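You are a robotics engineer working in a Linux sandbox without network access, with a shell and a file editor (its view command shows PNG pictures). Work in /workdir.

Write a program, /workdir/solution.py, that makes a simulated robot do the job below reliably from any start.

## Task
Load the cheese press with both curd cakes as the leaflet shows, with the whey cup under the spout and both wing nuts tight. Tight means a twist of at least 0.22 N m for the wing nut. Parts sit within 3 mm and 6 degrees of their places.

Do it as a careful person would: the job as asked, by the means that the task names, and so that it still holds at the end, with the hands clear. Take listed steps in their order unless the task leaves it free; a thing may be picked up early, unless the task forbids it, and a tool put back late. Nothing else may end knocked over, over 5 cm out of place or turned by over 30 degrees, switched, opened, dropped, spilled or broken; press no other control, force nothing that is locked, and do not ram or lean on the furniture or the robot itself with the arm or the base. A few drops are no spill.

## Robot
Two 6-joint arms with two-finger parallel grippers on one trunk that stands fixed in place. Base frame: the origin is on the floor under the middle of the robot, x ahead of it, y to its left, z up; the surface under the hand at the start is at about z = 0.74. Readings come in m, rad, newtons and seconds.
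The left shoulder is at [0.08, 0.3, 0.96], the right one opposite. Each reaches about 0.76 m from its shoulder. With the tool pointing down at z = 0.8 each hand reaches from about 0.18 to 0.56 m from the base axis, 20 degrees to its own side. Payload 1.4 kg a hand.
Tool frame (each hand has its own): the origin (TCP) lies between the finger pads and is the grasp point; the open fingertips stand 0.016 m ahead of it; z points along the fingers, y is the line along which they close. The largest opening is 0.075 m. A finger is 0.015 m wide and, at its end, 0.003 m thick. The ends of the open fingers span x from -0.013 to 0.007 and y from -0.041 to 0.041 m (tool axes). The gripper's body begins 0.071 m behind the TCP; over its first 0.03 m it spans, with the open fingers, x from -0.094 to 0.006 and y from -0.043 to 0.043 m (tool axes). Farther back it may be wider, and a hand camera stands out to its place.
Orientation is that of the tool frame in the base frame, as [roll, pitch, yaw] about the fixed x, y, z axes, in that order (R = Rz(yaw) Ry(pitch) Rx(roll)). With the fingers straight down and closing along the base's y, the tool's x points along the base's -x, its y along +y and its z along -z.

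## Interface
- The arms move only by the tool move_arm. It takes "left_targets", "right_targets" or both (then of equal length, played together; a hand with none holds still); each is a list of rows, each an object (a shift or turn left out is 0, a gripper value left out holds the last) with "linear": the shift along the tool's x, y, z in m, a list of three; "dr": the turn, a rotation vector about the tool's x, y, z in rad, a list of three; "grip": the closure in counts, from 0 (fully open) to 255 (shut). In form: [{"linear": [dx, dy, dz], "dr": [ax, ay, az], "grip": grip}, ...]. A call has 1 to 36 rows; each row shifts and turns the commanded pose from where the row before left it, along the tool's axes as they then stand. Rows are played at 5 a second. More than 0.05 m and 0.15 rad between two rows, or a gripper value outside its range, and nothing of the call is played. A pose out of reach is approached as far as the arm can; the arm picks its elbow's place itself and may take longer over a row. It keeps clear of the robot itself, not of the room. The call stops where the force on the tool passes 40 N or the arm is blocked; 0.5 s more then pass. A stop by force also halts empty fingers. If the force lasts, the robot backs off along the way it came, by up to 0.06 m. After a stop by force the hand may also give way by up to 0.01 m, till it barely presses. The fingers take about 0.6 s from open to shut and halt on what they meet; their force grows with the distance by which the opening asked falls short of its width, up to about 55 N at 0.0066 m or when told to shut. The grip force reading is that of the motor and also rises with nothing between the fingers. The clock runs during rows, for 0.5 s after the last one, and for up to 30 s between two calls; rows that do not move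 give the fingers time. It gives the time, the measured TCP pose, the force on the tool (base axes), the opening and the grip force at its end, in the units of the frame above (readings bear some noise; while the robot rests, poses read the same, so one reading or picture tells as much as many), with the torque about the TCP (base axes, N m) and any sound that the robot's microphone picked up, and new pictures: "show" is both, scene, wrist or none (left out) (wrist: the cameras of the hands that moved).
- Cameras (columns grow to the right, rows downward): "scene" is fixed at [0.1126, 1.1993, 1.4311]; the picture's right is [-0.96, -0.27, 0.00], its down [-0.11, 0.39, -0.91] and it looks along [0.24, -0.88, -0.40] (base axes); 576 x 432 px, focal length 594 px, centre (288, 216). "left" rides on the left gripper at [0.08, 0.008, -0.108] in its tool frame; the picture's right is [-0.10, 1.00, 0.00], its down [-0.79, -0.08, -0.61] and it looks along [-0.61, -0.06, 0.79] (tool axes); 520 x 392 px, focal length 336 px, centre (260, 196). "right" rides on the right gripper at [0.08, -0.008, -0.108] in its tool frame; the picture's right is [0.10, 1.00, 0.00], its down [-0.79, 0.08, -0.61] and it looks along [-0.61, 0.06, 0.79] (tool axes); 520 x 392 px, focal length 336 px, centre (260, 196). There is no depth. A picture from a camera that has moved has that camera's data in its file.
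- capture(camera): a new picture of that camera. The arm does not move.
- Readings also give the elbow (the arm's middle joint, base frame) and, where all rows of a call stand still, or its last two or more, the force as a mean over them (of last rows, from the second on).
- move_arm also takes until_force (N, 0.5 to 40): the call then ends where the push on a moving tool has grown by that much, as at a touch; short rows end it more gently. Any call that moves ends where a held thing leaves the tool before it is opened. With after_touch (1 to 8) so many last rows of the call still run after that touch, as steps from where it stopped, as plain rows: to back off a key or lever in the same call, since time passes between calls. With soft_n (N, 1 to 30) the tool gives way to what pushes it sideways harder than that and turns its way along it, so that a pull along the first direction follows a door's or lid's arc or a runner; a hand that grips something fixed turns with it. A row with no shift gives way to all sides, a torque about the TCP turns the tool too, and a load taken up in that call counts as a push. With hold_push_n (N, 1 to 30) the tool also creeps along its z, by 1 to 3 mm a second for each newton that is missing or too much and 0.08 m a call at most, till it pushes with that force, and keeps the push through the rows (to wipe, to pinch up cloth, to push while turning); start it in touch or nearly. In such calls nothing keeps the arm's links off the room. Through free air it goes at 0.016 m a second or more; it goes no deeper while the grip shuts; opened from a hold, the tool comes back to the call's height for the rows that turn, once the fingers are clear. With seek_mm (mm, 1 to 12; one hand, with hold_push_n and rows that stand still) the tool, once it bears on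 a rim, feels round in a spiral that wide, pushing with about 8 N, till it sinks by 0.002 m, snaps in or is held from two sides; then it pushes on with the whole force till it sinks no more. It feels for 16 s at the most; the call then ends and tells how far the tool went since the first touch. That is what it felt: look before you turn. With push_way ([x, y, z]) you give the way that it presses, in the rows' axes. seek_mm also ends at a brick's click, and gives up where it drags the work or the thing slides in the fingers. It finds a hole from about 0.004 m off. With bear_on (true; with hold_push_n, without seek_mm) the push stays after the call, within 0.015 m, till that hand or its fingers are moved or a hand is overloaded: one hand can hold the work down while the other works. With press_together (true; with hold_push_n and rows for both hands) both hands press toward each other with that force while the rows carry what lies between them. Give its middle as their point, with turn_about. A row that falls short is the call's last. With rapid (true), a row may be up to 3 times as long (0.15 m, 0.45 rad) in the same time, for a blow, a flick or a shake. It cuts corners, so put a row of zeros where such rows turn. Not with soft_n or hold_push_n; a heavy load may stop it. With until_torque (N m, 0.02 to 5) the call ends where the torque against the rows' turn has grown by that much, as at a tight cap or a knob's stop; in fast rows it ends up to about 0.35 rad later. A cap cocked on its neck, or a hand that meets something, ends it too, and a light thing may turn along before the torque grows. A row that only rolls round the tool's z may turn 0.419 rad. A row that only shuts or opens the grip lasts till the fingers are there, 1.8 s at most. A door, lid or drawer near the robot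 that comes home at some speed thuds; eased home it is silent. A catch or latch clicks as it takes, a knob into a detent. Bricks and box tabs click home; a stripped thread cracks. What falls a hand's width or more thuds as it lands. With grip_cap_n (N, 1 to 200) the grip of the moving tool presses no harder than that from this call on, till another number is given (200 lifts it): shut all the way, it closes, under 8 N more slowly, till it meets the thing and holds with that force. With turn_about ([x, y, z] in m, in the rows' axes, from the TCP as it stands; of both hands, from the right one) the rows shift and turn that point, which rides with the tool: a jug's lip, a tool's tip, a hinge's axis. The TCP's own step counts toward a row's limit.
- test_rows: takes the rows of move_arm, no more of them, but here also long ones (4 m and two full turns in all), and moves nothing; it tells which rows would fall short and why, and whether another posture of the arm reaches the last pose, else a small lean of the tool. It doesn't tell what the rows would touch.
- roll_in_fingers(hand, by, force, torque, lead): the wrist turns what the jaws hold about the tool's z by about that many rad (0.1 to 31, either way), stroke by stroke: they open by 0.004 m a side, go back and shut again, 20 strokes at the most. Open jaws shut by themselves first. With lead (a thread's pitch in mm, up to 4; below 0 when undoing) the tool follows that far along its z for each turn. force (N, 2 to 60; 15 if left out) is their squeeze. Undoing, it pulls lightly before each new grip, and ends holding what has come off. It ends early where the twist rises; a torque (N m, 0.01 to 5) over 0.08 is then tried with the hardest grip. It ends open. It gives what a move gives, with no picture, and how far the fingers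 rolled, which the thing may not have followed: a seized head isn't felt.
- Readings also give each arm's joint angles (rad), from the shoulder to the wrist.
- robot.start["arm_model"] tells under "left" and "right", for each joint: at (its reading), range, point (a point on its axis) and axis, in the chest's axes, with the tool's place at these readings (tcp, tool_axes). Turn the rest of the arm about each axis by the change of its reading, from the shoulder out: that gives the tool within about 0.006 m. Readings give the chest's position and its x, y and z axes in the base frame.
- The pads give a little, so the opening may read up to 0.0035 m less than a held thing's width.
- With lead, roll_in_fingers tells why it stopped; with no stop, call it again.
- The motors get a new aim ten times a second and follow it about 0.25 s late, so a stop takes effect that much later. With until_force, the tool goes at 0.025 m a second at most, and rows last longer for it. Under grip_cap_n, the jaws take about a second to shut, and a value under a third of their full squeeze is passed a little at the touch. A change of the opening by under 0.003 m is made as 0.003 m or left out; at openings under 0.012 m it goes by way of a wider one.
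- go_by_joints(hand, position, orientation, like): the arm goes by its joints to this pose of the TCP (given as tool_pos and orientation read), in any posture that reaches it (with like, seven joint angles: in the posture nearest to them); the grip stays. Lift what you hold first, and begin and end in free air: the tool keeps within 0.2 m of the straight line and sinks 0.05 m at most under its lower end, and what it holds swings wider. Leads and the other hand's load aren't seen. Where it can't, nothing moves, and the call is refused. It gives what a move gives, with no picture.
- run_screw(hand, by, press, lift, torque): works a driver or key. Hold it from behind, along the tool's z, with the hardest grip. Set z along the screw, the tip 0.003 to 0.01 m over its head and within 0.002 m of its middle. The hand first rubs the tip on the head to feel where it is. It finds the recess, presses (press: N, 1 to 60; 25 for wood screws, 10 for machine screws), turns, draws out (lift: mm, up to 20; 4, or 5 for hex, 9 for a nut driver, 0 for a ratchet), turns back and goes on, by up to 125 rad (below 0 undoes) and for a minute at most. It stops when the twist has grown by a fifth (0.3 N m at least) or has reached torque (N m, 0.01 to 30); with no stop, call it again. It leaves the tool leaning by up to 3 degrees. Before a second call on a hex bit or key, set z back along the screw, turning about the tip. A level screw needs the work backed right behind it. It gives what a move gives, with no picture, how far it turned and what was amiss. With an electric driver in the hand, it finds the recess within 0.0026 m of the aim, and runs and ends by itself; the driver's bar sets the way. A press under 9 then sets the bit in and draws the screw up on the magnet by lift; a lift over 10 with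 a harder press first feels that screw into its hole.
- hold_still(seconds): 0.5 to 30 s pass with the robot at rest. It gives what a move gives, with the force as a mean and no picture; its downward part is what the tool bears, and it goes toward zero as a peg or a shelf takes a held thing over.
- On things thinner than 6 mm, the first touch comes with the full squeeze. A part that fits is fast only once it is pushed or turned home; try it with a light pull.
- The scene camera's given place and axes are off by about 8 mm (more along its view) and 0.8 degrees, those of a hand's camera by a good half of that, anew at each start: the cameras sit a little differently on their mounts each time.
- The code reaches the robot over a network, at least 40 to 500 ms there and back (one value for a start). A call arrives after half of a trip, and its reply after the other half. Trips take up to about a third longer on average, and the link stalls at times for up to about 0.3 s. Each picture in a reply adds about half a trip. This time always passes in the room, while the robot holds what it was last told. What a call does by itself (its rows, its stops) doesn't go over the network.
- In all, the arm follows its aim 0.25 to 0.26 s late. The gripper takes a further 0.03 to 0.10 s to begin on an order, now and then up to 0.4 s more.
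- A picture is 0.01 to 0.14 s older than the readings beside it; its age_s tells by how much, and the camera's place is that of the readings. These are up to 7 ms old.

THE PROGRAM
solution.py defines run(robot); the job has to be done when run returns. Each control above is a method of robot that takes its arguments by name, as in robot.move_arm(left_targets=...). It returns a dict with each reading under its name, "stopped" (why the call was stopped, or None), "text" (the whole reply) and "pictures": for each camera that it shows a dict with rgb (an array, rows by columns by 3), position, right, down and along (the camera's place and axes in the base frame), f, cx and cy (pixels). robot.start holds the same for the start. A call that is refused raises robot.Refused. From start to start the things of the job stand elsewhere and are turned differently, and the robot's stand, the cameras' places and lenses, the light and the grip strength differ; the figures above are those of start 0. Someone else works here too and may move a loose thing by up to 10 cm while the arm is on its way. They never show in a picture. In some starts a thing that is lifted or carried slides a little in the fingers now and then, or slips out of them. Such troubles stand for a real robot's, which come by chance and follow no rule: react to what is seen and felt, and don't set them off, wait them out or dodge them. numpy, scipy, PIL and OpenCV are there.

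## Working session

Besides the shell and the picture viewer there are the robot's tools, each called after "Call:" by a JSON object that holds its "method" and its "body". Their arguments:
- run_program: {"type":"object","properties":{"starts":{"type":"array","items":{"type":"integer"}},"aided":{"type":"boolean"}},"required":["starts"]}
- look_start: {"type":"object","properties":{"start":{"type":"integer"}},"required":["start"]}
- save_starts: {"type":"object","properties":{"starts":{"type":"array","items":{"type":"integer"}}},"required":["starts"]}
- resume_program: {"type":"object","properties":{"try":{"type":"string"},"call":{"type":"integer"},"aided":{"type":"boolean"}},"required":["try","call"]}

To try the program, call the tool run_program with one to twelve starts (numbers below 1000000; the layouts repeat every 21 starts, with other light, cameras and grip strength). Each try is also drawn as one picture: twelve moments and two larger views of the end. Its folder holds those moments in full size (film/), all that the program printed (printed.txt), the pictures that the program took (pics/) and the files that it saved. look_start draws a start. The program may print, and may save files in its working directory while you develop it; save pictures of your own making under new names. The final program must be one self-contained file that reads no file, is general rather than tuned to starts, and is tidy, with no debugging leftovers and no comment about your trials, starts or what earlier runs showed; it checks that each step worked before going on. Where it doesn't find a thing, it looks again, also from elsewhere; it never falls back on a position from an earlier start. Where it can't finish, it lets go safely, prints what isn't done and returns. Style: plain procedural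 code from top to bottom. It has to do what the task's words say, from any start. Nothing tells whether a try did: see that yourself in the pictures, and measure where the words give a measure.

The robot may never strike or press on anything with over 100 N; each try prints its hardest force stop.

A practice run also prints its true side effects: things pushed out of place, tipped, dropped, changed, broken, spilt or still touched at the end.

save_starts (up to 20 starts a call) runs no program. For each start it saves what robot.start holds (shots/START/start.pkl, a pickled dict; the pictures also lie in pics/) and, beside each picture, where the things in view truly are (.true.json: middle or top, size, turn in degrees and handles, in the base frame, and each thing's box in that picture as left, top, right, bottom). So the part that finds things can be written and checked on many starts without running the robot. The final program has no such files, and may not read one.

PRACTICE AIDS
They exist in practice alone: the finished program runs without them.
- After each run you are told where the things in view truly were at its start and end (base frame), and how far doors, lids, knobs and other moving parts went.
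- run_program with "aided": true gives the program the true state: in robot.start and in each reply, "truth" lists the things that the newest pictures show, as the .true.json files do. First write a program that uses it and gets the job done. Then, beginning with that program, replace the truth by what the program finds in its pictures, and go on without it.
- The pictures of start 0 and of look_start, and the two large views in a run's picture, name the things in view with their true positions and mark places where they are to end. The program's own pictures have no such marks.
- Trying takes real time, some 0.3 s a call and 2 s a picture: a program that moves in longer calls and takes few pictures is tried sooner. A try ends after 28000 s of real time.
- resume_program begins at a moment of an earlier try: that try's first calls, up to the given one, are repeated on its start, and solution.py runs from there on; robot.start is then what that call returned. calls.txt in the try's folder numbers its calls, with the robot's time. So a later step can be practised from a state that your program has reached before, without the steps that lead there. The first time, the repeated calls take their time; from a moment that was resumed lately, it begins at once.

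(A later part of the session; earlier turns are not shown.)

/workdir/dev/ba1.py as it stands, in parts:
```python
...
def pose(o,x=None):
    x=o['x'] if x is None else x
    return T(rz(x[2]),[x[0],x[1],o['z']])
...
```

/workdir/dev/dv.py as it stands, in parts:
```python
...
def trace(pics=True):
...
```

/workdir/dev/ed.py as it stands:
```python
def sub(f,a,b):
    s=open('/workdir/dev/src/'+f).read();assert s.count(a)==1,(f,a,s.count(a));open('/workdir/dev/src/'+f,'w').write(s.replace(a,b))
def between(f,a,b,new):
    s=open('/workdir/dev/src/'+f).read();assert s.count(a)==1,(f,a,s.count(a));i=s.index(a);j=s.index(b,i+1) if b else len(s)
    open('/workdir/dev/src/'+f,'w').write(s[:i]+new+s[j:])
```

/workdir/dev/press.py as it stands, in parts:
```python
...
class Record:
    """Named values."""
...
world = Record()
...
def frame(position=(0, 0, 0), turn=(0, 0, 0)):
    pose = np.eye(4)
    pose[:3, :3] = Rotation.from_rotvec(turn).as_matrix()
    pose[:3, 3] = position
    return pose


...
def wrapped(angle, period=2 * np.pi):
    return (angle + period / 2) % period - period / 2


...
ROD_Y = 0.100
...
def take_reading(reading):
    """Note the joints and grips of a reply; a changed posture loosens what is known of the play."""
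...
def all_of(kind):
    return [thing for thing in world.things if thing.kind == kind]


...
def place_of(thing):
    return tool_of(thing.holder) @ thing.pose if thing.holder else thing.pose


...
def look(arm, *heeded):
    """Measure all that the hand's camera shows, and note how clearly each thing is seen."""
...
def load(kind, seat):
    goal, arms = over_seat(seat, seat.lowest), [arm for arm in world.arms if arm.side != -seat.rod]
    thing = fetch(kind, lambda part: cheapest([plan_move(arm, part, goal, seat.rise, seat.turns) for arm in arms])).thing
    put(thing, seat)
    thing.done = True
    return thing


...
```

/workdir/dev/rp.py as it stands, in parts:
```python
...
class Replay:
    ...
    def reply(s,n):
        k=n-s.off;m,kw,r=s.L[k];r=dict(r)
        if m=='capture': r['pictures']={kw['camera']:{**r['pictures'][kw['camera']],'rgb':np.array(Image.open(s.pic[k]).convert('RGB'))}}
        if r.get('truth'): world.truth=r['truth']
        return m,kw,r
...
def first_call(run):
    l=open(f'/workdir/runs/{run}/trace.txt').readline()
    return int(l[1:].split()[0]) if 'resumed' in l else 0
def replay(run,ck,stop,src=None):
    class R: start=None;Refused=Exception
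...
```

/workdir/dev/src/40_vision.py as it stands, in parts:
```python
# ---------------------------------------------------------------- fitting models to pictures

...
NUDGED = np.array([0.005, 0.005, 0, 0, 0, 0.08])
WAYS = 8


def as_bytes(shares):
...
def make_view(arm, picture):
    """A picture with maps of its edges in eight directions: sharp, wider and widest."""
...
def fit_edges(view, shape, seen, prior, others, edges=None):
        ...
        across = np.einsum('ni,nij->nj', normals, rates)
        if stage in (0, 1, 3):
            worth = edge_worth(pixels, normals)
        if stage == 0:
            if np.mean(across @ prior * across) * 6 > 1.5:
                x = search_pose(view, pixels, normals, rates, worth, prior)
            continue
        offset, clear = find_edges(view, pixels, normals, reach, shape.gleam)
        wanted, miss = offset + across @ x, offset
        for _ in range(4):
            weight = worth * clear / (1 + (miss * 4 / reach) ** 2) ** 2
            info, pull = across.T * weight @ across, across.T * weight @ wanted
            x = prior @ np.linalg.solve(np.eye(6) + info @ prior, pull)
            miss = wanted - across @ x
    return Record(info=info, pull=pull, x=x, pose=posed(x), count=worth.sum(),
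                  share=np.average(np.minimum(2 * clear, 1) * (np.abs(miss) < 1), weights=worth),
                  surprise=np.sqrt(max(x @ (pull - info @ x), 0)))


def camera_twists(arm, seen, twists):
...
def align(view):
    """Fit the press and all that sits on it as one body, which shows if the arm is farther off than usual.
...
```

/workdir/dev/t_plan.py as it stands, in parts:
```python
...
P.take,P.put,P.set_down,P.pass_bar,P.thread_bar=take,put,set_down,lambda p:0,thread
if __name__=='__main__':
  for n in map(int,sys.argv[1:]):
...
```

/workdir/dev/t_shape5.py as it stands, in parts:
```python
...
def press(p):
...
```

View /workdir/dev/m.png

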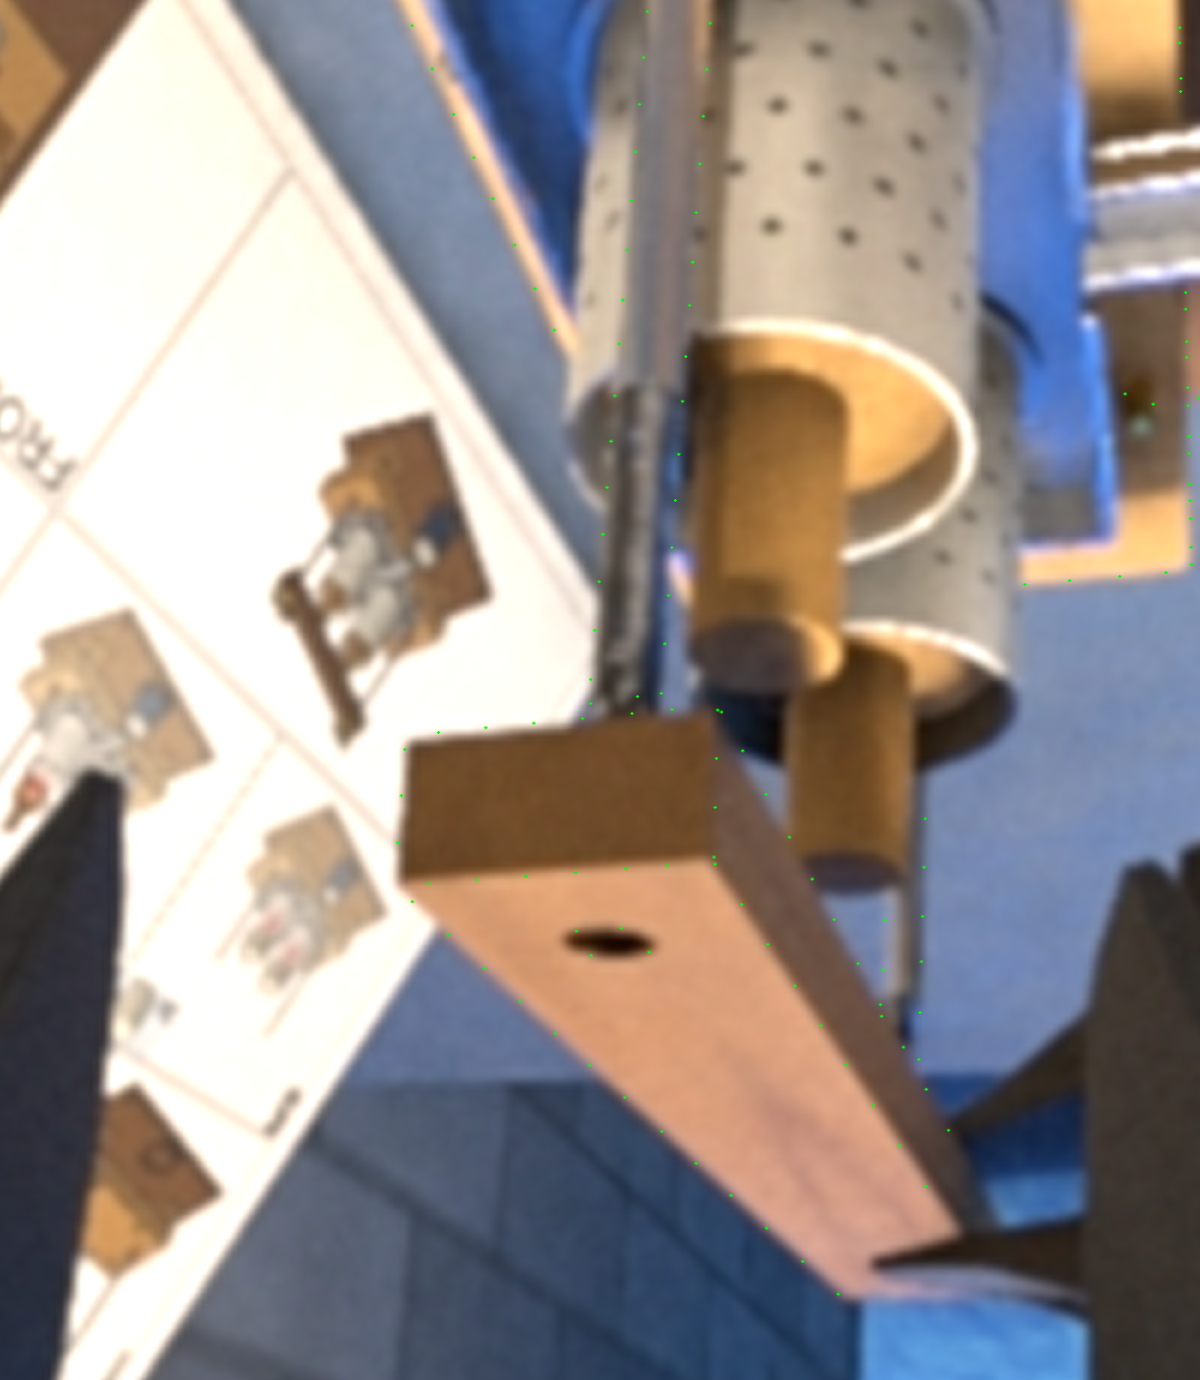

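```bash
cd /workdir/dev; python3 - <<'E'
from ed import *
between('40_vision.py','        wanted, miss = offset + across @ x, offset','    return Record(info','''        wanted, miss = offset + across @ x, offset
        outward = np.sign(((pixels - pixels.mean(0)) * normals).sum(1))
        for _ in range(4):
            weight = worth * clear / (1 + (miss * 4 / reach) ** 2) ** 2
            swell = weight * outward / (weight.sum() + SWELL ** -2)
            weighted = across.T * weight - np.outer(across.T * weight @ outward, swell)
            info, pull = weighted @ across, weighted @ wanted
            x = prior @ np.linalg.solve(np.eye(6) + info @ prior, pull)
            miss = wanted - across @ x
            miss -= outward * (swell @ miss)
''')
sub('40_vision.py','WAYS = 8\n','WAYS = 8\nSWELL = 0.4  # pixels by which blur may widen or narrow a whole outline\n')
E
sh build.sh; cat > t_bar2.py <<'E'
import sys,copy
sys.path.insert(0,'/workdir/dev')
import press as N
del sys.modules['press']
import press_v4;sys.modules['press']=press_v4
from rp import *
import re
def prep(run):
    f=f'/tmp/{run}_passed.pkl'
    if not os.path.exists(f):
        n=int([l for l in open(f'/workdir/runs/{run}/trace.txt') if 'PASSED' in l][0][1:].split()[0])
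        replay(run,8,n)
        assert world.robot.n==n and all_of('bar')[0].source is None,run
        pickle.dump((n,{k:x for k,x in world.__dict__.items() if k!='robot'}),open(f,'wb'))
    return pickle.load(open(f,'rb'))
def go(run,looks=14):
    n,d=prep(run);N.world.__dict__.update(d);R=Replay(run,n);bar=N.all_of('bar')[0];side=bar.holder.side
    near=bar.flip@frame((ROD_Y,0,0));far=bar.flip@frame((-ROD_Y,0,0));out=[]
    py=.05*(d['press'].pose[1,3]>.03);px=.538+.05*(d['press'].pose[0,3]>.57)
    while len(out)<looks:
        n+=1;m,kw,r=R.reply(n)
        if m!='capture':
            N.take_reading(r)
            if 'grip' in str(kw): break
            continue
        arm=N.world.arms[kw['camera']=='right'];v=N.make_view(arm,r['pictures'][arm.name])
        N.steady_view=lambda a:(N.align(v),v)[1];N.look(arm,bar)
        if arm is bar.holder:
            t=[t for t in r['truth'] if 'bar' in t['name']][0];y=np.radians(wrapped(t['yaw']-90,180))
            e=[(inv(N.world.press.pose)@N.place_of(bar)@h)[:2,3]-(np.array(t['centre'][:2])-(px,py)+s*ROD_Y*np.array([-y,1])) for h,s in((near,side),(far,-side))]
            out.append(np.ravel(e)[:3]*1e3)
    return np.array(out)
if __name__=='__main__':
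    for a in sys.argv[1:]: exec(a,N.__dict__)
    A=[]
    for s in (29,32,33,37,28,30,31,34,56):
        try: o=go(f'033_start{s}',8)
        except AssertionError: continue
        A.append(o[1:].mean(0));print(s,o[1:].mean(0).round(1),o[:,0].round(1),flush=True)
    print(sys.argv[1:],'mean',np.mean(A,0),'rms',np.sqrt(np.mean(np.square(A),0)))
E
python3 t_bar2.py SWELL=1e-4 2>&1 | tail -11; (python3 t_bar2.py SWELL=0.4 >/tmp/b1 2>&1 & python3 t_bar2.py SWELL=1.0 > /tmp/b2 2>&1; wait); tail -n 10 /tmp/b1 /tmp/b2
```

```text
Mishap: the bar is not where it was.
diverged at 283: move_arm vs capture
Mishap: the bar is not where it was.
diverged at 283: move_arm vs capture
28 [-0.2 -0.5  0.2] [-1.2 -1.1 -0.5  0.5 -0.1 -0.2 -0.8  0.7]
30 [-0.  -0.7 -0.2] [-1.5 -0.2  0.1 -0.   0.3 -0.1 -0.2]
Mishap: the bar is not where it was.
31 [-0.1 -0.3 -0.2] [-0.8  1.  -1.3 -0.1  0.8 -0.6 -0.5 -0.2]
34 [-0.4 -0.1 -0.1] [ 0.6 -0.7 -0.7  0.1 -0.3]
56 [0.1 0.2 0.2] [-0.7 -0.   0.3  0.2  0.2  0.1  0.2]
['SWELL=1e-4'] mean [ 0.18 -0.37  0.2 ] rms [0.53 0.49 0.49]
==> /tmp/b1 <==
Mishap: the bar is not where it was.
diverged at 283: move_arm vs capture
Mishap: the bar is not where it was.
diverged at 283: move_arm vs capture
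28 [-0.1 -0.6  0.2] [-1.1 -0.9 -0.4  0.6  0.  -0.1 -0.8  0.7]
30 [-0.  -0.7 -0.2] [-1.5 -0.2  0.1 -0.   0.3 -0.1 -0.2]
31 [-0.2 -0.3 -0.3] [-0.7  0.8 -1.4 -0.1  0.6 -0.7 -0.6 -0.2]
34 [-0.1 -0.1  0. ] [ 1.  -0.4 -0.4  0.3 -0.1]
56 [0.3 0.2 0.2] [-0.5  0.1  0.4  0.2  0.3  0.3  0.3]
['SWELL=0.4'] mean [ 0.18 -0.35  0.28] rms [0.44 0.46 0.56]

==> /tmp/b2 <==
Mishap: the bar is not where it was.
diverged at 283: move_arm vs capture
Mishap: the bar is not where it was.
diverged at 283: move_arm vs capture
28 [-0.1 -0.6  0.2] [-1.1 -0.9 -0.4  0.7  0.1 -0.1 -0.8  0.7]
30 [-0.  -0.7 -0.2] [-1.4 -0.2  0.1 -0.1  0.3 -0.1 -0.1]
31 [-0.2 -0.2 -0.1] [-0.7  0.8 -1.4 -0.2  0.6 -0.5 -0.5 -0. ]
34 [-0.3  0.   0. ] [ 0.8 -0.6 -0.6  0.2 -0.2]
56 [0.3 0.2 0.3] [-0.5  0.2  0.4  0.3  0.3  0.3  0.4]
['SWELL=1.0'] mean [ 0.12 -0.29  0.16] rms [0.4  0.42 0.46]
```

```bash
cd /workdir/dev; grep -h "^[0-9]\|^\[" /tmp/b1 | head -3; echo; grep -h "^[0-9]\|^\[" /tmp/b2 | head -3; ls /tmp/*passed*; cd ../runs; for s in 32 33 37; do echo == $s; sed -n '/PASSED/,/first rod/p' 033_start$s/trace.txt | sed 's/ w=[0-9]*//; s/ \(fol\|mou\|cak\|pan\|cup\|boa\|nut\)[01]\.[0-9]*//g; s/bar est //' | cut -c1-130 | grep "look l" | sed -n '3,6p'; done
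```

```text
29 [ 0.5 -0.7  1. ] [-1.8 -1.3  2.   0.1  0.6  0.7  0.7  0.9]
32 [ 1.  -0.3  1.1] [0.6 0.9 1.  1.7 0.6 0.8 1.1 0.7]
28 [-0.1 -0.6  0.2] [-1.1 -0.9 -0.4  0.6  0.  -0.1 -0.8  0.7]

29 [ 0.2 -0.4 -0.1] [-0.8 -0.7 -0.   0.   0.5  0.5  0.6  0.8]
32 [ 0.9 -0.3  1.1] [-0.3  1.2  1.   1.6  0.5  0.7  0.9  0.5]
28 [-0.1 -0.6  0.2] [-1.1 -0.9 -0.4  0.7  0.1 -0.1 -0.8  0.7]
/tmp/033_start28_passed.pkl
/tmp/033_start29_passed.pkl
/tmp/033_start30_passed.pkl
/tmp/033_start31_passed.pkl
/tmp/033_start32_passed.pkl
/tmp/033_start34_passed.pkl
/tmp/033_start56_passed.pkl
== 32
[305 t=590]  look l pre0.84 bar0.82 [529.5  -1.9 960.4] yaw 89.9 tilt 1.9 | true [537.  -1. 960.] yaw 90.0 tilt 2
[308 t=593]  look l pre0.84 bar0.79 [530.   -2.6 972.2] yaw 89.8 tilt 2.2 | true [537.  -1. 972.] yaw 90.0 tilt 2
[314 t=601]  look l pre0.90 bar0.81 [529.5  -1.5 962.2] yaw 90.1 tilt 1.6 | true [537.   0. 962.] yaw 90.0 tilt 2
[320 t=610]  look l pre0.83 bar0.81 [529.7  -1.5 964.8] yaw 90.1 tilt 2.2 | true [537.   0. 964.] yaw 90.0 tilt 2
== 33
[325 t=652]  look l pre0.86 bar0.79 [534.7  -0.5 963.8] yaw 89.9 tilt 2.2 | true [537.   1. 963.] yaw 90.0 tilt 2
[328 t=656]  look l pre0.92 bar0.75 [534.7  -0.5 961.3] yaw 89.9 tilt 2.0 | true [537.   1. 961.] yaw 90.0 tilt 2
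[331 t=660]  look l pre0.88 bar0.74 [534.8  -0.9 972.1] yaw 89.9 tilt 2.2 | true [537.   1. 971.] yaw 90.0 tilt 2
[337 t=668]  look l pre0.89 bar0.75 [532.4  -2.  963.7] yaw 88.9 tilt 2.0 | true [535.   0. 963.] yaw 90.0 tilt 2
== 37
[328 t=650]  look l pre0.60 bar0.90 [529.5  -3.4 966.2] yaw 90.3 tilt 2.2 | true [538.   2. 965.] yaw 91.0 tilt 2
[334 t=658]  look l pre0.64 bar0.84 [529.5  -4.2 964.9] yaw 90.2 tilt 2.4 | true [538.   1. 964.] yaw 91.0 tilt 2
[337 t=662]  look l pre0.64 bar0.82 [529.5  -4.1 961.3] yaw 90.2 tilt 2.1 | true [538.   1. 960.] yaw 91.0 tilt 2
[340 t=665]  look l pre0.63 bar0.83 [529.5  -3.8 971.3] yaw 90.3 tilt 2.2 | true [538.   1. 971.] yaw 91.0 tilt 2
```

```bash
cd /workdir/runs; f(){ sed -n '/CHECKPOINT 11/,$p' $1/trace.txt | grep "STROKE\|SCREW\|twist\|TROUBLE" | sed 's/ w=[0-9]*//; s/ t=[0-9]*//; s/nut est \[[ 0-9.-]* \([0-9.]*\) *\]/z \1/; s/tilt [0-9.]* | true \[[ 0-9.-]* \([0-9]*\)\.\]/| \1/; s/stopped in row.*hand)://; s/; the commanded.*//; s/STROKE/S/;s/twist/tw/' | cut -c1-90; }; f 033_start56 | tail -n +10 | awk '/ tw /{printf "%s/%s/%s ",$3,$4,$5; next}{print}' | cut -c1-330
```

```text
[572]  TROUBLE the left arm  the held thing left the tool
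[575]  S l False 0.0039 z 939.9 yaw 27.5 | 939 yaw -152.0 tilt 0
[581]  S l False 0.0036 z 939.6 yaw -70.6 | 939 yaw 109.0 tilt 0
[587]  S l False 0.0031 z  yaw -85.8 | 938 yaw -87.0 tilt 0
[593]  S l False 0.0023 z 938.2 yaw -71.1 | 938 yaw 108.0 tilt 0
[599]  S l False 0.0017 z 937.7 yaw -71.0 | 937 yaw -72.0 tilt 0
[605]  S l False 0.0012 z 937.1 yaw -70.7 | 936 yaw 108.0 tilt 0
[606]  SCREW (1, 0.0012) True
[618]  S r False 0.0068 z 943.1 yaw -30.2 | 942 yaw 150.0 tilt 0
0.15/0.0323/10.3 0.34/0.0323/19.5 0.51/0.032/29.7 0.65/0.032/39.2 0.67/0.0316/50.4 [647]  S r True 0.007 z 943.2 yaw 132.4 | 942 yaw 131.0 tilt 0
[648]  SCREW (-1,) True
[657]  TROUBLE the left arm  the held thing left the tool
[665]  S l False 0.0007 z 936.7 yaw -84.9 | 936 yaw -86.0 tilt 0
[676]  S l False 0.0008 z 936.7 yaw -72.1 | 935 yaw 108.0 tilt 0
[682]  TROUBLE the left arm  the force on the tool passed its limit at 43 N (the readings 
[690]  SCREW (1, 0.0012) False
0.16/0.032/11.5 0.24/0.032/18.8 0.42/0.032/29.7 0.54/0.0316/40.1 0.65/0.0316/50.9 [727]  S r True 0.0064 z 942.6 yaw 131.7 | 942 yaw 131.0 tilt 0
[728]  SCREW (-1,) False
[740]  S l False -0.0007 z 935.2 yaw -70.2 | 934 yaw -71.0 tilt 0
[743]  TROUBLE the left arm  the held thing left the tool
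[751]  S l False -0.0006 z 935.4 yaw -85.6 | 934 yaw 94.0 tilt 1
0.59/0.0177/23.2 0.89/0.0309/27.8 1.14/0.0309/39.8 [774]  S l True -0.0006 z 935.3 yaw -33.0 | 934 yaw -33.0 tilt 1
[775]  SCREW (1,) True
0.28/0.0326/10.5 0.3/0.0323/19.3 0.33/0.032/30.3 0.37/0.032/40.0 0.52/0.032/50.4 [810]  S r True 0.0064 z 942.7 yaw 137.3 | 943 yaw 134.0 tilt 0
[811]  SCREW (-1,) False
```

```bash
cd /workdir/runs; f(){ sed -n '/CHECKPOINT 11/,$p' $1/trace.txt | grep "STROKE\|SCREW\|twist\|TROUBLE" | sed 's/ w=[0-9]*//; s/ t=[0-9]*//; s/nut est \[[ 0-9.-]* \([0-9.]*\) *\]/z \1/; s/tilt [0-9.]* | true \[[ 0-9.-]* \([0-9]*\)\.\]/| \1/; s/stopped in row.*hand)://; s/; the commanded.*//; s/STROKE/S/;s/twist/tw/' | cut -c1-90; }; f 033_start37 | tail -n +1 | awk '/ tw /{printf "%s/%s ",$3,$4; next}{print}' | cut -c1-200 | sed 's/False/F/; s/yaw //g; s/tilt/t/'
```

```text
[753]  S l F 0.0076 z 944.2 -73.7 | 943 -75.0 t 0
[756]  TROUBLE the left arm  the held thing left the tool
[759]  S l F 0.0076 z  43.0 | 943 -136.0 t 0
[765]  S l F 0.0074 z 943.7 -72.2 | 943 106.0 t 0
[771]  S l F 0.0072 z 943.4 -89.2 | 942 -91.0 t 0
[774]  TROUBLE the left arm  the held thing left the tool
[777]  S l F 0.0069 z 943.1 16.6 | 942 -162.0 t 0
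[783]  S l F 0.0067 z 942.9 -68.7 | 941 110.0 t 0
[789]  S l F 0.0065 z 942.6 -71.9 | 941 -73.0 t 0
-0.03/0.0156 [799]  S l F 0.0061 z 942.1 -73.5 | 940 105.0 t 0
[805]  S l F 0.0054 z 941.5 -72.9 | 939 -74.0 t 0
[811]  S l F 0.0049 z  -73.6 | 939 105.0 t 0
[817]  S l F 0.0043 z 940.3 -87.8 | 938 -90.0 t 0
[820]  TROUBLE the left arm  the held thing left the tool
[823]  S l F 0.0038 z 939.9 21.5 | 938 -157.0 t 0
[829]  S l F 0.0035 z 939.5 -73.1 | 938 105.0 t 0
[835]  S l F 0.003 z  -87.8 | 937 -90.0 t 0
[841]  S l F 0.0023 z 938.4 -88.0 | 936 90.0 t 0
[847]  S l F 0.0019 z 937.9 -73.3 | 936 -75.0 t 0
[850]  TROUBLE the left arm  the held thing left the tool
[853]  S l F 0.0017 z 937.7 -88.4 | 935 91.0 t 0
[859]  S l F 0.0017 z 937.7 -73.2 | 934 -75.0 t 0
[867]  S l F 0.0017 z 937.7 -73.1 | 934 105.0 t 0
[870]  TROUBLE the left arm  the held thing left the tool
[875]  S l F 0.0017 z 937.7 -28.4 | 934 22.0 t 0
0.03/0.0428 0.05/0.0426 0.03/0.0424 0.0/0.0422 0.01/0.0422 [904]  TROUBLE the left nut is not seen on its rod < insist tighten_nuts screw stroke see_
-0.05/0.0405 -0.02/0.0405 0.01/0.0405 -0.04/0.0405 -0.01/0.0405 [941]  S l F 0.0015 z 937.5 -29.5 | 933 4.0 t 0
-0.2/0.042 -0.31/0.0407 -0.38/0.0405 0.47/0.0376 0.56/0.0372 [970]  S l True 0.0015 z 937.5 -31.3 | 933 -1.0 t 0
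[971]  SCREW (1, 0.0012) True
[985]  S r F 0.008 z 944.3 -29.5 | 946 151.0 t 4
[993]  S r F 0.0064 z 942.7 -29.8 | 946 -29.0 t 4
[1001]  S r F 0.0079 z 944.3 -28.7 | 945 151.0 t 4
[1009]  S r F 0.0079 z 944.2 -29.7 | 945 -29.0 t 4
[1017]  S r F 0.0064 z 942.7 -30.2 | 945 151.0 t 4
[1025]  S r F 0.007 z 943.3 -28.1 | 944 -28.0 t 3
[1031]  S r F 0.0071 z 943.4 -27.7 | 943 152.0 t 0
0.15/0.0384 0.18/0.0378 0.2/0.0376 0.25/0.0361 0.45/0.0156 [1061]  S r F 0.0061 z 942.4 -26.8 | 942 -27.0 t 0
0.18/0.0334 0.21/0.0333 0.28/0.0327 0.57/0.0266 0.41/0.0152 [1088]  TROUBLE the right arm  the held thing left the tool
[1091]  S r F 0.0059 z 942.2 79.6 | 942 -101.0 t 0
0.33/0.0224 0.32/0.0161 0.27/0.039 0.25/0.039 0.28/0.039 0.28/0.0388 [1125]  S r F 0.0053 z 941.6 26.4 | 942 -153.0 t 0
0.27/0.0243 [1136]  S r F 0.0054 z 941.8 -24.2 | 942 155.0 t 1
0.14/0.0388 0.22/0.0388 0.25/0.0386 0.2/0.0378 0.26/0.037 0.31/0.0369 [1169]  S r F 0.0054 z 941.7 151.0 | 941 150.0 t 1
0.17/0.0365 0.14/0.0353 0.24/0.0333 0.3/0.0315 0.6/0.0266 0.73/0.015 [1203]  S r F 0.0053 z 941.7 -27.6 | 941 -29.0 t 1
0.26/0.0376 0.37/0.0374 0.37/0.0374 0.37/0.037 0.35/0.0367 0.45/0.0363 0.46/0.0357 0.43/0.0353 0.74/0.016 0.04/0.041 [1253]  S r F 0.0053 z 941.7 37.5 | 941 -143.0 t 1
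0.42/0.0249 0.17/0.0156 [1268]  S r F 0.0053 z 941.6 -23.1 | 940 155.0 t 1
0.16/0.0384 0.21/0.0374 0.24/0.0334 0.47/0.0184 [1294]  S r F 0.0045 z 940.9 -45.2 | 939 -45.0 t 0
[1297]  TROUBLE the right arm  the held thing left the tool
-0.29/0.0215 [1305]  S r F 0.004 z 940.5 -63.7 | 940 -64.0 t 1
0.29/0.0256 0.63/0.0253 0.73/0.0241 1.03/0.0203 0.83/0.0163 0.07/0.0409 [1339]  S r F 0.0041 z 940.5 35.9 | 939 -144.0 t 1
0.29/0.0256 0.27/0.0158 0.64/0.0196 0.67/0.0167 [1363]  S r F 0.0038 z 940.2 -22.5 | 939 157.0 t 1
0.16/0.0395 0.28/0.0395 0.35/0.0393 0.24/0.039 0.66/0.0388 [1392]  S r True 0.0037 z 940.1 155.8 | 939 155.0 t 1
[1393]  SCREW (-1,) True
0.14/0.0414 0.17/0.0412 0.2/0.041 [1418]  S l F 0.0015 z 937.4 12.0 | 934 17.0 t 1
0.35/0.0161 0.96/0.0312 0.92/0.0312 1.32/0.031 [1442]  S l True 0.0017 z 937.6 -26.8 | 934 0.0 t 1
[1443]  SCREW (1,) True
0.17/0.0393 0.21/0.0391 0.26/0.0391 0.48/0.039 0.45/0.0388 [1478]  S r True 0.0037 z 940.2 157.0 | 939 156.0 t 1
[1479]  SCREW (-1,) F
```

```bash
cd /workdir; ls; ls dev dev/src; wc -l dev/src/*; cat solution.py; pgrep -af mem; free -m
```

```text
dev
pics
runs
shots
solution.py
start0
dev:
__pycache__
ba0.py
ba1.py
ba2.py
build.sh
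crop.py
d1.pkl
d2.pkl
dv.py
ed.py
edge.py
ex1.py
fing.py
gz.py
kin1.py
lib0.py
lib1.py
m.png
m2.png
mont.py
plot.py
pp.py
press.py
press_v3.py
press_v4.py
rep.py
rep_010_start1.pkl
rep_010_start14.pkl
rep_010_start2.pkl
rep_011_start0.pkl
rep_011_start1.pkl
rp.py
shapes.py
src
src_v1
src_v2
src_v3
steps.py
t.py
t1.py
t_al.py
t_bar.py
t_bar2.py
t_cal.py
t_err.py
t_feas.py
t_fing.py
t_kp.py
t_lag.py
t_nut.py
t_plan.py
t_rep.py
t_rep2.py
t_rep3.py
t_shape.py
t_shape2.py
t_shape3.py
t_shape4.py
t_shape5.py
t_shape6.py
t_thr.py
t_views.py
t_z.py
z.png
z2.png
zoom.py

dev/src:
10_head.py
20_shapes.py
25_parts.py
30_arm.py
40_vision.py
45_search.py
50_motion.py
60_look.py
70_plan.py
80_handle.py
84_bar.py
86_nuts.py
90_job.py
   93 dev/src/10_head.py
  125 dev/src/20_shapes.py
   67 dev/src/25_parts.py
  200 dev/src/30_arm.py
  247 dev/src/40_vision.py
  126 dev/src/45_search.py
  216 dev/src/50_motion.py
  132 dev/src/60_look.py
   84 dev/src/70_plan.py
  190 dev/src/80_handle.py
  106 dev/src/84_bar.py
  128 dev/src/86_nuts.py
  150 dev/src/90_job.py
 1864 total
import sys; sys.path.insert(0,'/workdir/dev')
from steps import *
def run(robot): go(robot,[])
               total        used        free      shared  buff/cache   available
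Mem:            3984         314        3740          13         106        3670
Swap:              0           0           0
```

```bash
cd /workdir/dev/src; cat 10_head.py 20_shapes.py 25_parts.py
```

```text
"""Load the cheese press: cup, pan, moulds, cakes, followers, bar and wing nuts.

The hand cameras do all the measuring.  The edges of simple solid models are fitted to each
picture, and one Kalman filter keeps the places of the parts together with the errors of the
arms and of the camera mounts.  Units are metres, radians and newtons.
"""
import heapq

import cv2
import numpy as np
from numpy.linalg import inv, norm
from scipy.spatial import ConvexHull
from scipy.spatial.distance import cdist
from scipy.spatial.transform import Rotation

TABLE = 0.74
OPEN = 0.075
JOINTS = [0, 1, 3, 4, 5, 6]
UP = np.array([0.0, 0.0, 1.0])


class Record:
    """Named values."""

    def __init__(self, **values):
        vars(self).update(values)


class Trouble(Exception):
    """A step that did not work."""


world = Record()


# ---------------------------------------------------------------- rigid motions

def frame(position=(0, 0, 0), turn=(0, 0, 0)):
    pose = np.eye(4)
    pose[:3, :3] = Rotation.from_rotvec(turn).as_matrix()
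    pose[:3, 3] = position
    return pose


def upright(x, y, z, yaw=0.0):
    return frame((x, y, z), (0, 0, yaw))


def leaning(position, heading, lean, spin=0.0):
    """Tool pose whose fingers lean from straight down toward the heading."""
    return (frame(position, (0, 0, heading)) @ frame(turn=(0, np.pi - lean, 0))
            @ frame(turn=(0, 0, spin)))


def shifted(pose, by):
    pose = np.array(pose)
    pose[..., :3, 3] += by
    return pose


def carry(pose, points):
    return points @ np.swapaxes(pose[..., :3, :3], -1, -2) + pose[..., None, :3, 3]


def turn_of(matrix):
    return Rotation.from_matrix(matrix[..., :3, :3]).as_rotvec()


def yaw_of(pose):
    return np.arctan2(pose[1, 0], pose[0, 0])


def tilt_of(pose):
    return np.arccos(np.clip(pose[2, 2], -1, 1))


def wrapped(angle, period=2 * np.pi):
    return (angle + period / 2) % period - period / 2


def unit(vectors):
    return vectors / np.maximum(norm(vectors, axis=-1, keepdims=True), 1e-12)


def cross_matrix(v):
    return np.cross(np.eye(3), v)


def adjoint(pose):
    rot = pose[:3, :3]
    return np.block([[rot, cross_matrix(pose[:3, 3]) @ rot], [np.zeros((3, 3)), rot]])


# ---------------------------------------------------------------- solid models

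def block(corners, lines=()):
    """A convex solid, with the polylines of it that show in pictures."""
    corners = np.array(corners, float)
    hull = ConvexHull(corners)
    return Record(planes=np.unique(hull.equations.round(6), axis=0), faces=corners[hull.simplices],
                  lines=[np.array(line, float) for line in lines])


def box(x0, x1, y0, y1, z0, z1, shows='tsb'):
    """Shows its top, side and bottom edges as the letters say."""
    ring = [(x0, y0), (x1, y0), (x1, y1), (x0, y1), (x0, y0)]
    top, bottom = [(x, y, z1) for x, y in ring], [(x, y, z0) for x, y in ring]
    lines = [top] * ('t' in shows) + [bottom] * ('b' in shows)
    return block(top + bottom, lines + list(zip(top[1:], bottom[1:])) * ('s' in shows))


def polar(x, y, radius, z, angle):
    return np.c_[x + radius * np.cos(angle), y + radius * np.sin(angle), z + 0 * angle]


def circle(x, y, radius, z, count=48):
    return polar(x, y, radius, z, np.linspace(0, 2 * np.pi, count + 1))


def tube(x, y, inner, outer, z0, z1, shows='tsb', profile=None):
    """An upright tube; besides the letters of a box, i is its inner rim and f its inner foot.
    Its side may show as a turned profile of (radius, height)."""
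    profile = np.array(profile or [(outer, z0), (outer, z1)])
    rims = dict(t=profile[-1], b=profile[0], i=(inner, z1), f=(inner, z0))
    return Record(size=(x, y, inner, outer, z0, z1), sides=[(x, y, profile)] * ('s' in shows),
                  lines=[circle(x, y, *rims[key]) for key in shows if key in rims])


def along_lines(lines, step):
    """Evenly spaced points on polylines, and the directions there."""
    points, ways = [np.zeros((0, 3))], [np.zeros((0, 3))]
    for line in lines:
        legs = np.diff(line, axis=0)
        ends = np.r_[0, np.cumsum(norm(legs, axis=1))]
        count = max(1, round(ends[-1] / step))
        at = (np.arange(count) + 0.5) * ends[-1] / count
        leg = np.searchsorted(ends, at) - 1
        points.append(line[leg] + unit(legs[leg]) * (at - ends[leg])[:, None])
        ways.append(unit(legs[leg]))
    return np.vstack(points), np.vstack(ways)


def skin_of(solid, step):
    """Points that cover the outside of a solid."""
    if hasattr(solid, 'size'):
        x, y, _, outer, z0, z1 = solid.size
        return np.vstack([circle(x, y, outer, z, int(6.3 * outer / step) + 4)
                          for z in np.linspace(z0, z1, int((z1 - z0) / step) + 2)])
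    count = int(np.ptp(solid.faces, axis=1).max() / step) + 2
    mix = np.array([(a, b, count - a - b) for a in range(count + 1) for b in range(count + 1 - a)])
    points = (mix @ solid.faces / count).reshape(-1, 3)
    points = points[np.unique(np.round(points / step), axis=0, return_index=True)[1]]
    return np.vstack([points, np.unique(solid.faces.reshape(-1, 3), axis=0)])


def model(*solids, step=0.009, gleam=0.0):
    blocks = [s.planes for s in solids if hasattr(s, 'planes')]
    most = max([len(planes) for planes in blocks], default=1)
    points, ways = along_lines([line for s in solids for line in s.lines], 0.001)
    skin = np.vstack([skin_of(s, step) for s in solids])
    return Record(
        planes=np.array([np.resize(planes, (most, 4)) for planes in blocks]).reshape(-1, most, 4),
        tubes=np.array([s.size for s in solids if hasattr(s, 'size')]).reshape(-1, 6),
        sides=[side for s in solids for side in getattr(s, 'sides', ())],
        points=points, ways=ways, skin=skin, low=skin.min(0), high=skin.max(0), gleam=gleam, squeeze=np.eye(3))


def squeezed(shape, along, ratio):
    return Record(**{**vars(shape), 'squeeze': np.eye(3) - (1 - ratio) * np.outer(along, along)})


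def outline(shape, eye):
    """Edge points and their directions, with the sides of round solids as the eye sees them."""
    lines, eye = [], eye @ inv(shape.squeeze)
    for x, y, profile in shape.sides:
        toward, away = np.arctan2(eye[1] - y, eye[0] - x), np.hypot(eye[0] - x, eye[1] - y)
        (radius, z), (out, up) = profile[:-1].T, np.diff(profile, axis=0).T
        spread = np.arccos(np.clip((radius + out / (up + 1e-9) * (eye[2] - z)) / away, -1, 1))
        for s in SIDES:
            lines += [polar(x, y, *profile[k:k + 2].T, toward + s * spread[k]) for k in np.flatnonzero(np.sin(spread) > 0.01)]
            lines += [polar(x, y, *profile[k + 1], toward + s * np.linspace(*spread[k:k + 2], 16))
                      for k in np.flatnonzero(np.diff(spread))]
    points, ways = along_lines(lines, 0.001)
    return np.vstack([shape.points, points]) @ shape.squeeze, np.vstack([shape.ways, ways]) @ shape.squeeze


def covered(shape, points, eye, grow):
    """Which points the shape, grown a little, hides from the eye."""
    points, ray = points @ inv(shape.squeeze), (eye - points) @ inv(shape.squeeze)
    normals, level = shape.planes[..., :3], shape.planes[..., 3] - grow
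    rate = np.tensordot(ray, normals, (1, 2)) + 1e-12
    cut = -(np.tensordot(points, normals, (1, 2)) + level) / rate
    inside = np.where(rate > 0, cut, 1).min(2, initial=1) - np.where(rate < 0, cut, 0).max(2, initial=0)

    x, y, inner, outer, z0, z1 = shape.tubes.T
    ends = (np.stack([z0 - grow, z1 + grow])[:, None] - points[:, 2:]) / (ray[:, 2:] + 1e-12)
    first, last = np.maximum(ends.min(0), 0), np.minimum(ends.max(0), 1)
    dx, dy = points[:, :1] - x, points[:, 1:2] - y
    flat = ray[:, :1] ** 2 + ray[:, 1:2] ** 2 + 1e-12
    nearest = -(dx * ray[:, :1] + dy * ray[:, 1:2]) / flat
    chords = []
    for radius in (outer + grow, np.maximum(inner - grow, 0) * (inner > 0)):
        half = np.sqrt(np.maximum(nearest ** 2 - (dx ** 2 + dy ** 2 - radius ** 2) / flat, 0))
        chords.append(np.maximum(np.minimum(last, nearest + half) - np.maximum(first, nearest - half), 0))
    return np.hstack([inside, chords[0] - chords[1]]).max(1) * norm(ray, axis=1) > 0.0003


def distance(shape, points):
    """Distance of points from the shape; negative inside."""
    to_blocks = (np.tensordot(points, shape.planes[..., :3], (1, 2)) + shape.planes[..., 3]).max(2)
    x, y, inner, outer, z0, z1 = shape.tubes.T
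    radius = np.hypot(points[:, :1] - x, points[:, 1:2] - y)
    side = np.maximum(radius - outer, np.where(inner > 0, inner - radius, -1))
    end = np.maximum(z0 - points[:, 2:], points[:, 2:] - z1)
    to_tubes = np.where(np.minimum(side, end) > 0, np.hypot(side, end), np.maximum(side, end))
    return np.hstack([to_blocks, to_tubes]).min(1)


# ---------------------------------------------------------------- the parts and the hand

PLATE = 0.010
BED = 0.062
ROD_Y = 0.100
ROD_TOP = 0.210
CUP_X = -0.0893
MOULD_Y = 0.040
SIDES = (1, -1)

PRESS = model(
    box(-0.124, 0.0623, -0.1343, 0.1343, 0.002, PLATE, 'tb'),
    box(-0.058, 0.058, -0.1245, 0.1245, 0.0434, BED),
    tube(CUP_X, 0, 0.0254, 0.0309, PLATE, 0.0165, 'tbif'),
    *[box(-0.05, 0.05, s * 0.1 - 0.015, s * 0.1 + 0.015, PLATE, 0.0434, '') for s in SIDES],
    *[tube(0, s * ROD_Y, 0, 0.00385, BED, ROD_TOP, 'ts') for s in SIDES],
    *[tube(0, s * ROD_Y, 0, 0.0089, BED, 0.064, 't') for s in SIDES],
    *[tube(a * x, s * y, 0, 0.0026, BED, 0.0696, 'sb')
      for a in SIDES for s in SIDES for x, y in ((0.0491, 0.055), (0.0278, 0.0873))])

PAN = model(
    box(-0.0437, 0.0437, -0.0825, 0.0825, 0, 0.0037, 't'),
    box(0.0416, 0.0437, -0.0825, 0.0825, 0.0037, 0.0175, 't'),
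    box(-0.0749, -0.0437, -0.0116, 0.0116, 0, 0.0037, 't'),
    *[box(-0.0437, 0.0437, s * 0.0804, s * 0.0825, 0.0037, 0.0175, 't') for s in SIDES],
    *[box(-0.0437, -0.0416, s * 0.0123, s * 0.0825, 0.0037, 0.0175, 't') for s in SIDES],
    *[box(-0.0749, -0.0437, s * 0.0095, s * 0.0116, 0.0037, 0.0119, 't') for s in SIDES],
    *[tube(0, s * MOULD_Y, 0.0306, 0.0334, 0.0037, 0.0079, 'tif') for s in SIDES], gleam=0.55)

WING = np.array([(8, 2.8), (15.8, 5.5), (21.8, 14.4), (20.2, 21.2), (18.1, 22.1), (11.2, 20.1), (8, 12)]) / 1000
WINGS = [[[(s * x, y, z) for x, z in WING] for y in (-0.0019, 0.0019)] for s in SIDES]
CAKE = [(0, 0), (0.0225, 0), (0.0247, 0.0014), (0.0255, 0.004), (0.0255, 0.041), (0.0248, 0.0434), (0.0229, 0.0452), (0, 0.0452)]

SHAPES = dict(
    press=PRESS,
    pan=PAN,
    cup=model(tube(0, 0, 0.0215, 0.0245, 0.0015, 0.044, 'tsbi'), tube(0, 0, 0, 0.023, 0, 0.002, '')),
    mould=model(tube(0, 0, 0.0281, 0.0296, 0, 0.070, 'tsbi'), tube(0, 0, 0, 0.0281, 0, 0.0035, '')),
    board=model(box(-0.085, 0.085, -0.045, 0.045, 0, 0.012)),
    cake=model(tube(0, 0, 0, 0.0255, 0.004, 0.041, 's', CAKE), tube(0, 0, 0, 0.0225, 0, 0.045, '')),
    follower=model(tube(0, 0, 0, 0.026, 0.001, 0.0118), tube(0, 0, 0, 0.011, 0.0142, 0.054),
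                   tube(0, 0, 0, 0.0105, 0, 0.014, '')),
    bar=model(box(-0.12, 0.12, -0.016, 0.016, 0, 0.016),
              *[tube(s * ROD_Y, 0, 0, 0.0048, 0.0159, 0.016, 't') for s in SIDES]),
    nut=model(tube(0, 0, 0.004, 0.00885, 0, 0.0122, 'tsbi'), *[block(np.vstack(faces), faces) for faces in WINGS]))

WEIGHTS = dict(cup=1.1, pan=2.5, mould=0.4, cake=0.9, follower=0.3, bar=0.8, nut=0.3)

# A finger as (x, y, z) from its gripping face: its thick straight back and its thin slanted edge.
FINGER_BACK = np.array([(6.5, 2.6, 15.5), (6.7, 3.0, 11.5), (6.7, 4.3, 6.5), (6.7, 6.2, -3.5),
                        (6.7, 7.8, -14.5), (6.7, 12.5, -24), (6.7, 15.5, -32.5),
                        (6.7, 18.4, -39.5), (6.7, 21.3, -45.5), (6.7, 24.7, -53.5)]) / 1000
FINGER_EDGE = np.array([(6.5, 0.2, 15.8), (-3, 0.2, 15.5), (-6.1, 0.1, 13.5), (-8.8, 0.1, 10.2),
                        (-14.6, 0, 4.5), (-19.5, 0.3, -1.8), (-25, 0.7, -7.5), (-32.4, 1, -16),
                        (-40, 1.5, -24.2), (-50, 2.2, -34.5)]) / 1000
FINGER_TIP = np.vstack([FINGER_BACK[:5], FINGER_EDGE[:8], [(0.0067, 0, -0.016), (-0.0324, 0.004, -0.016)]])
FINGER_ROOT = np.vstack([FINGER_BACK[4:], FINGER_EDGE[7:], [(0.0067, 0, -0.016), (0.0067, 0.002, -0.066),
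                         (0.0067, 0.025, -0.066), (-0.088, 0.003, -0.066), (-0.088, 0.015, -0.066)]])
FINGERS = [model(block(FINGER_TIP * (1, s, 1), [FINGER_EDGE * (1, s, 1), FINGER_BACK * (1, s, 1)]),
                 block(FINGER_ROOT * (1, s, 1)), step=0.007) for s in SIDES]
PALM = model(box(-0.094, 0.006, -0.048, 0.048, -0.101, -0.064, ''),
             tube(-0.044, 0, 0, 0.032, -0.2, -0.101, ''),
             box(-0.145, -0.075, -0.032, 0.032, -0.205, -0.135, ''), step=0.018)
CAMERA = model(box(0.068, 0.108, -0.024, 0.024, -0.138, -0.098, ''),
               box(-0.015, 0.07, -0.01, 0.01, -0.132, -0.112, ''), step=0.014)
```

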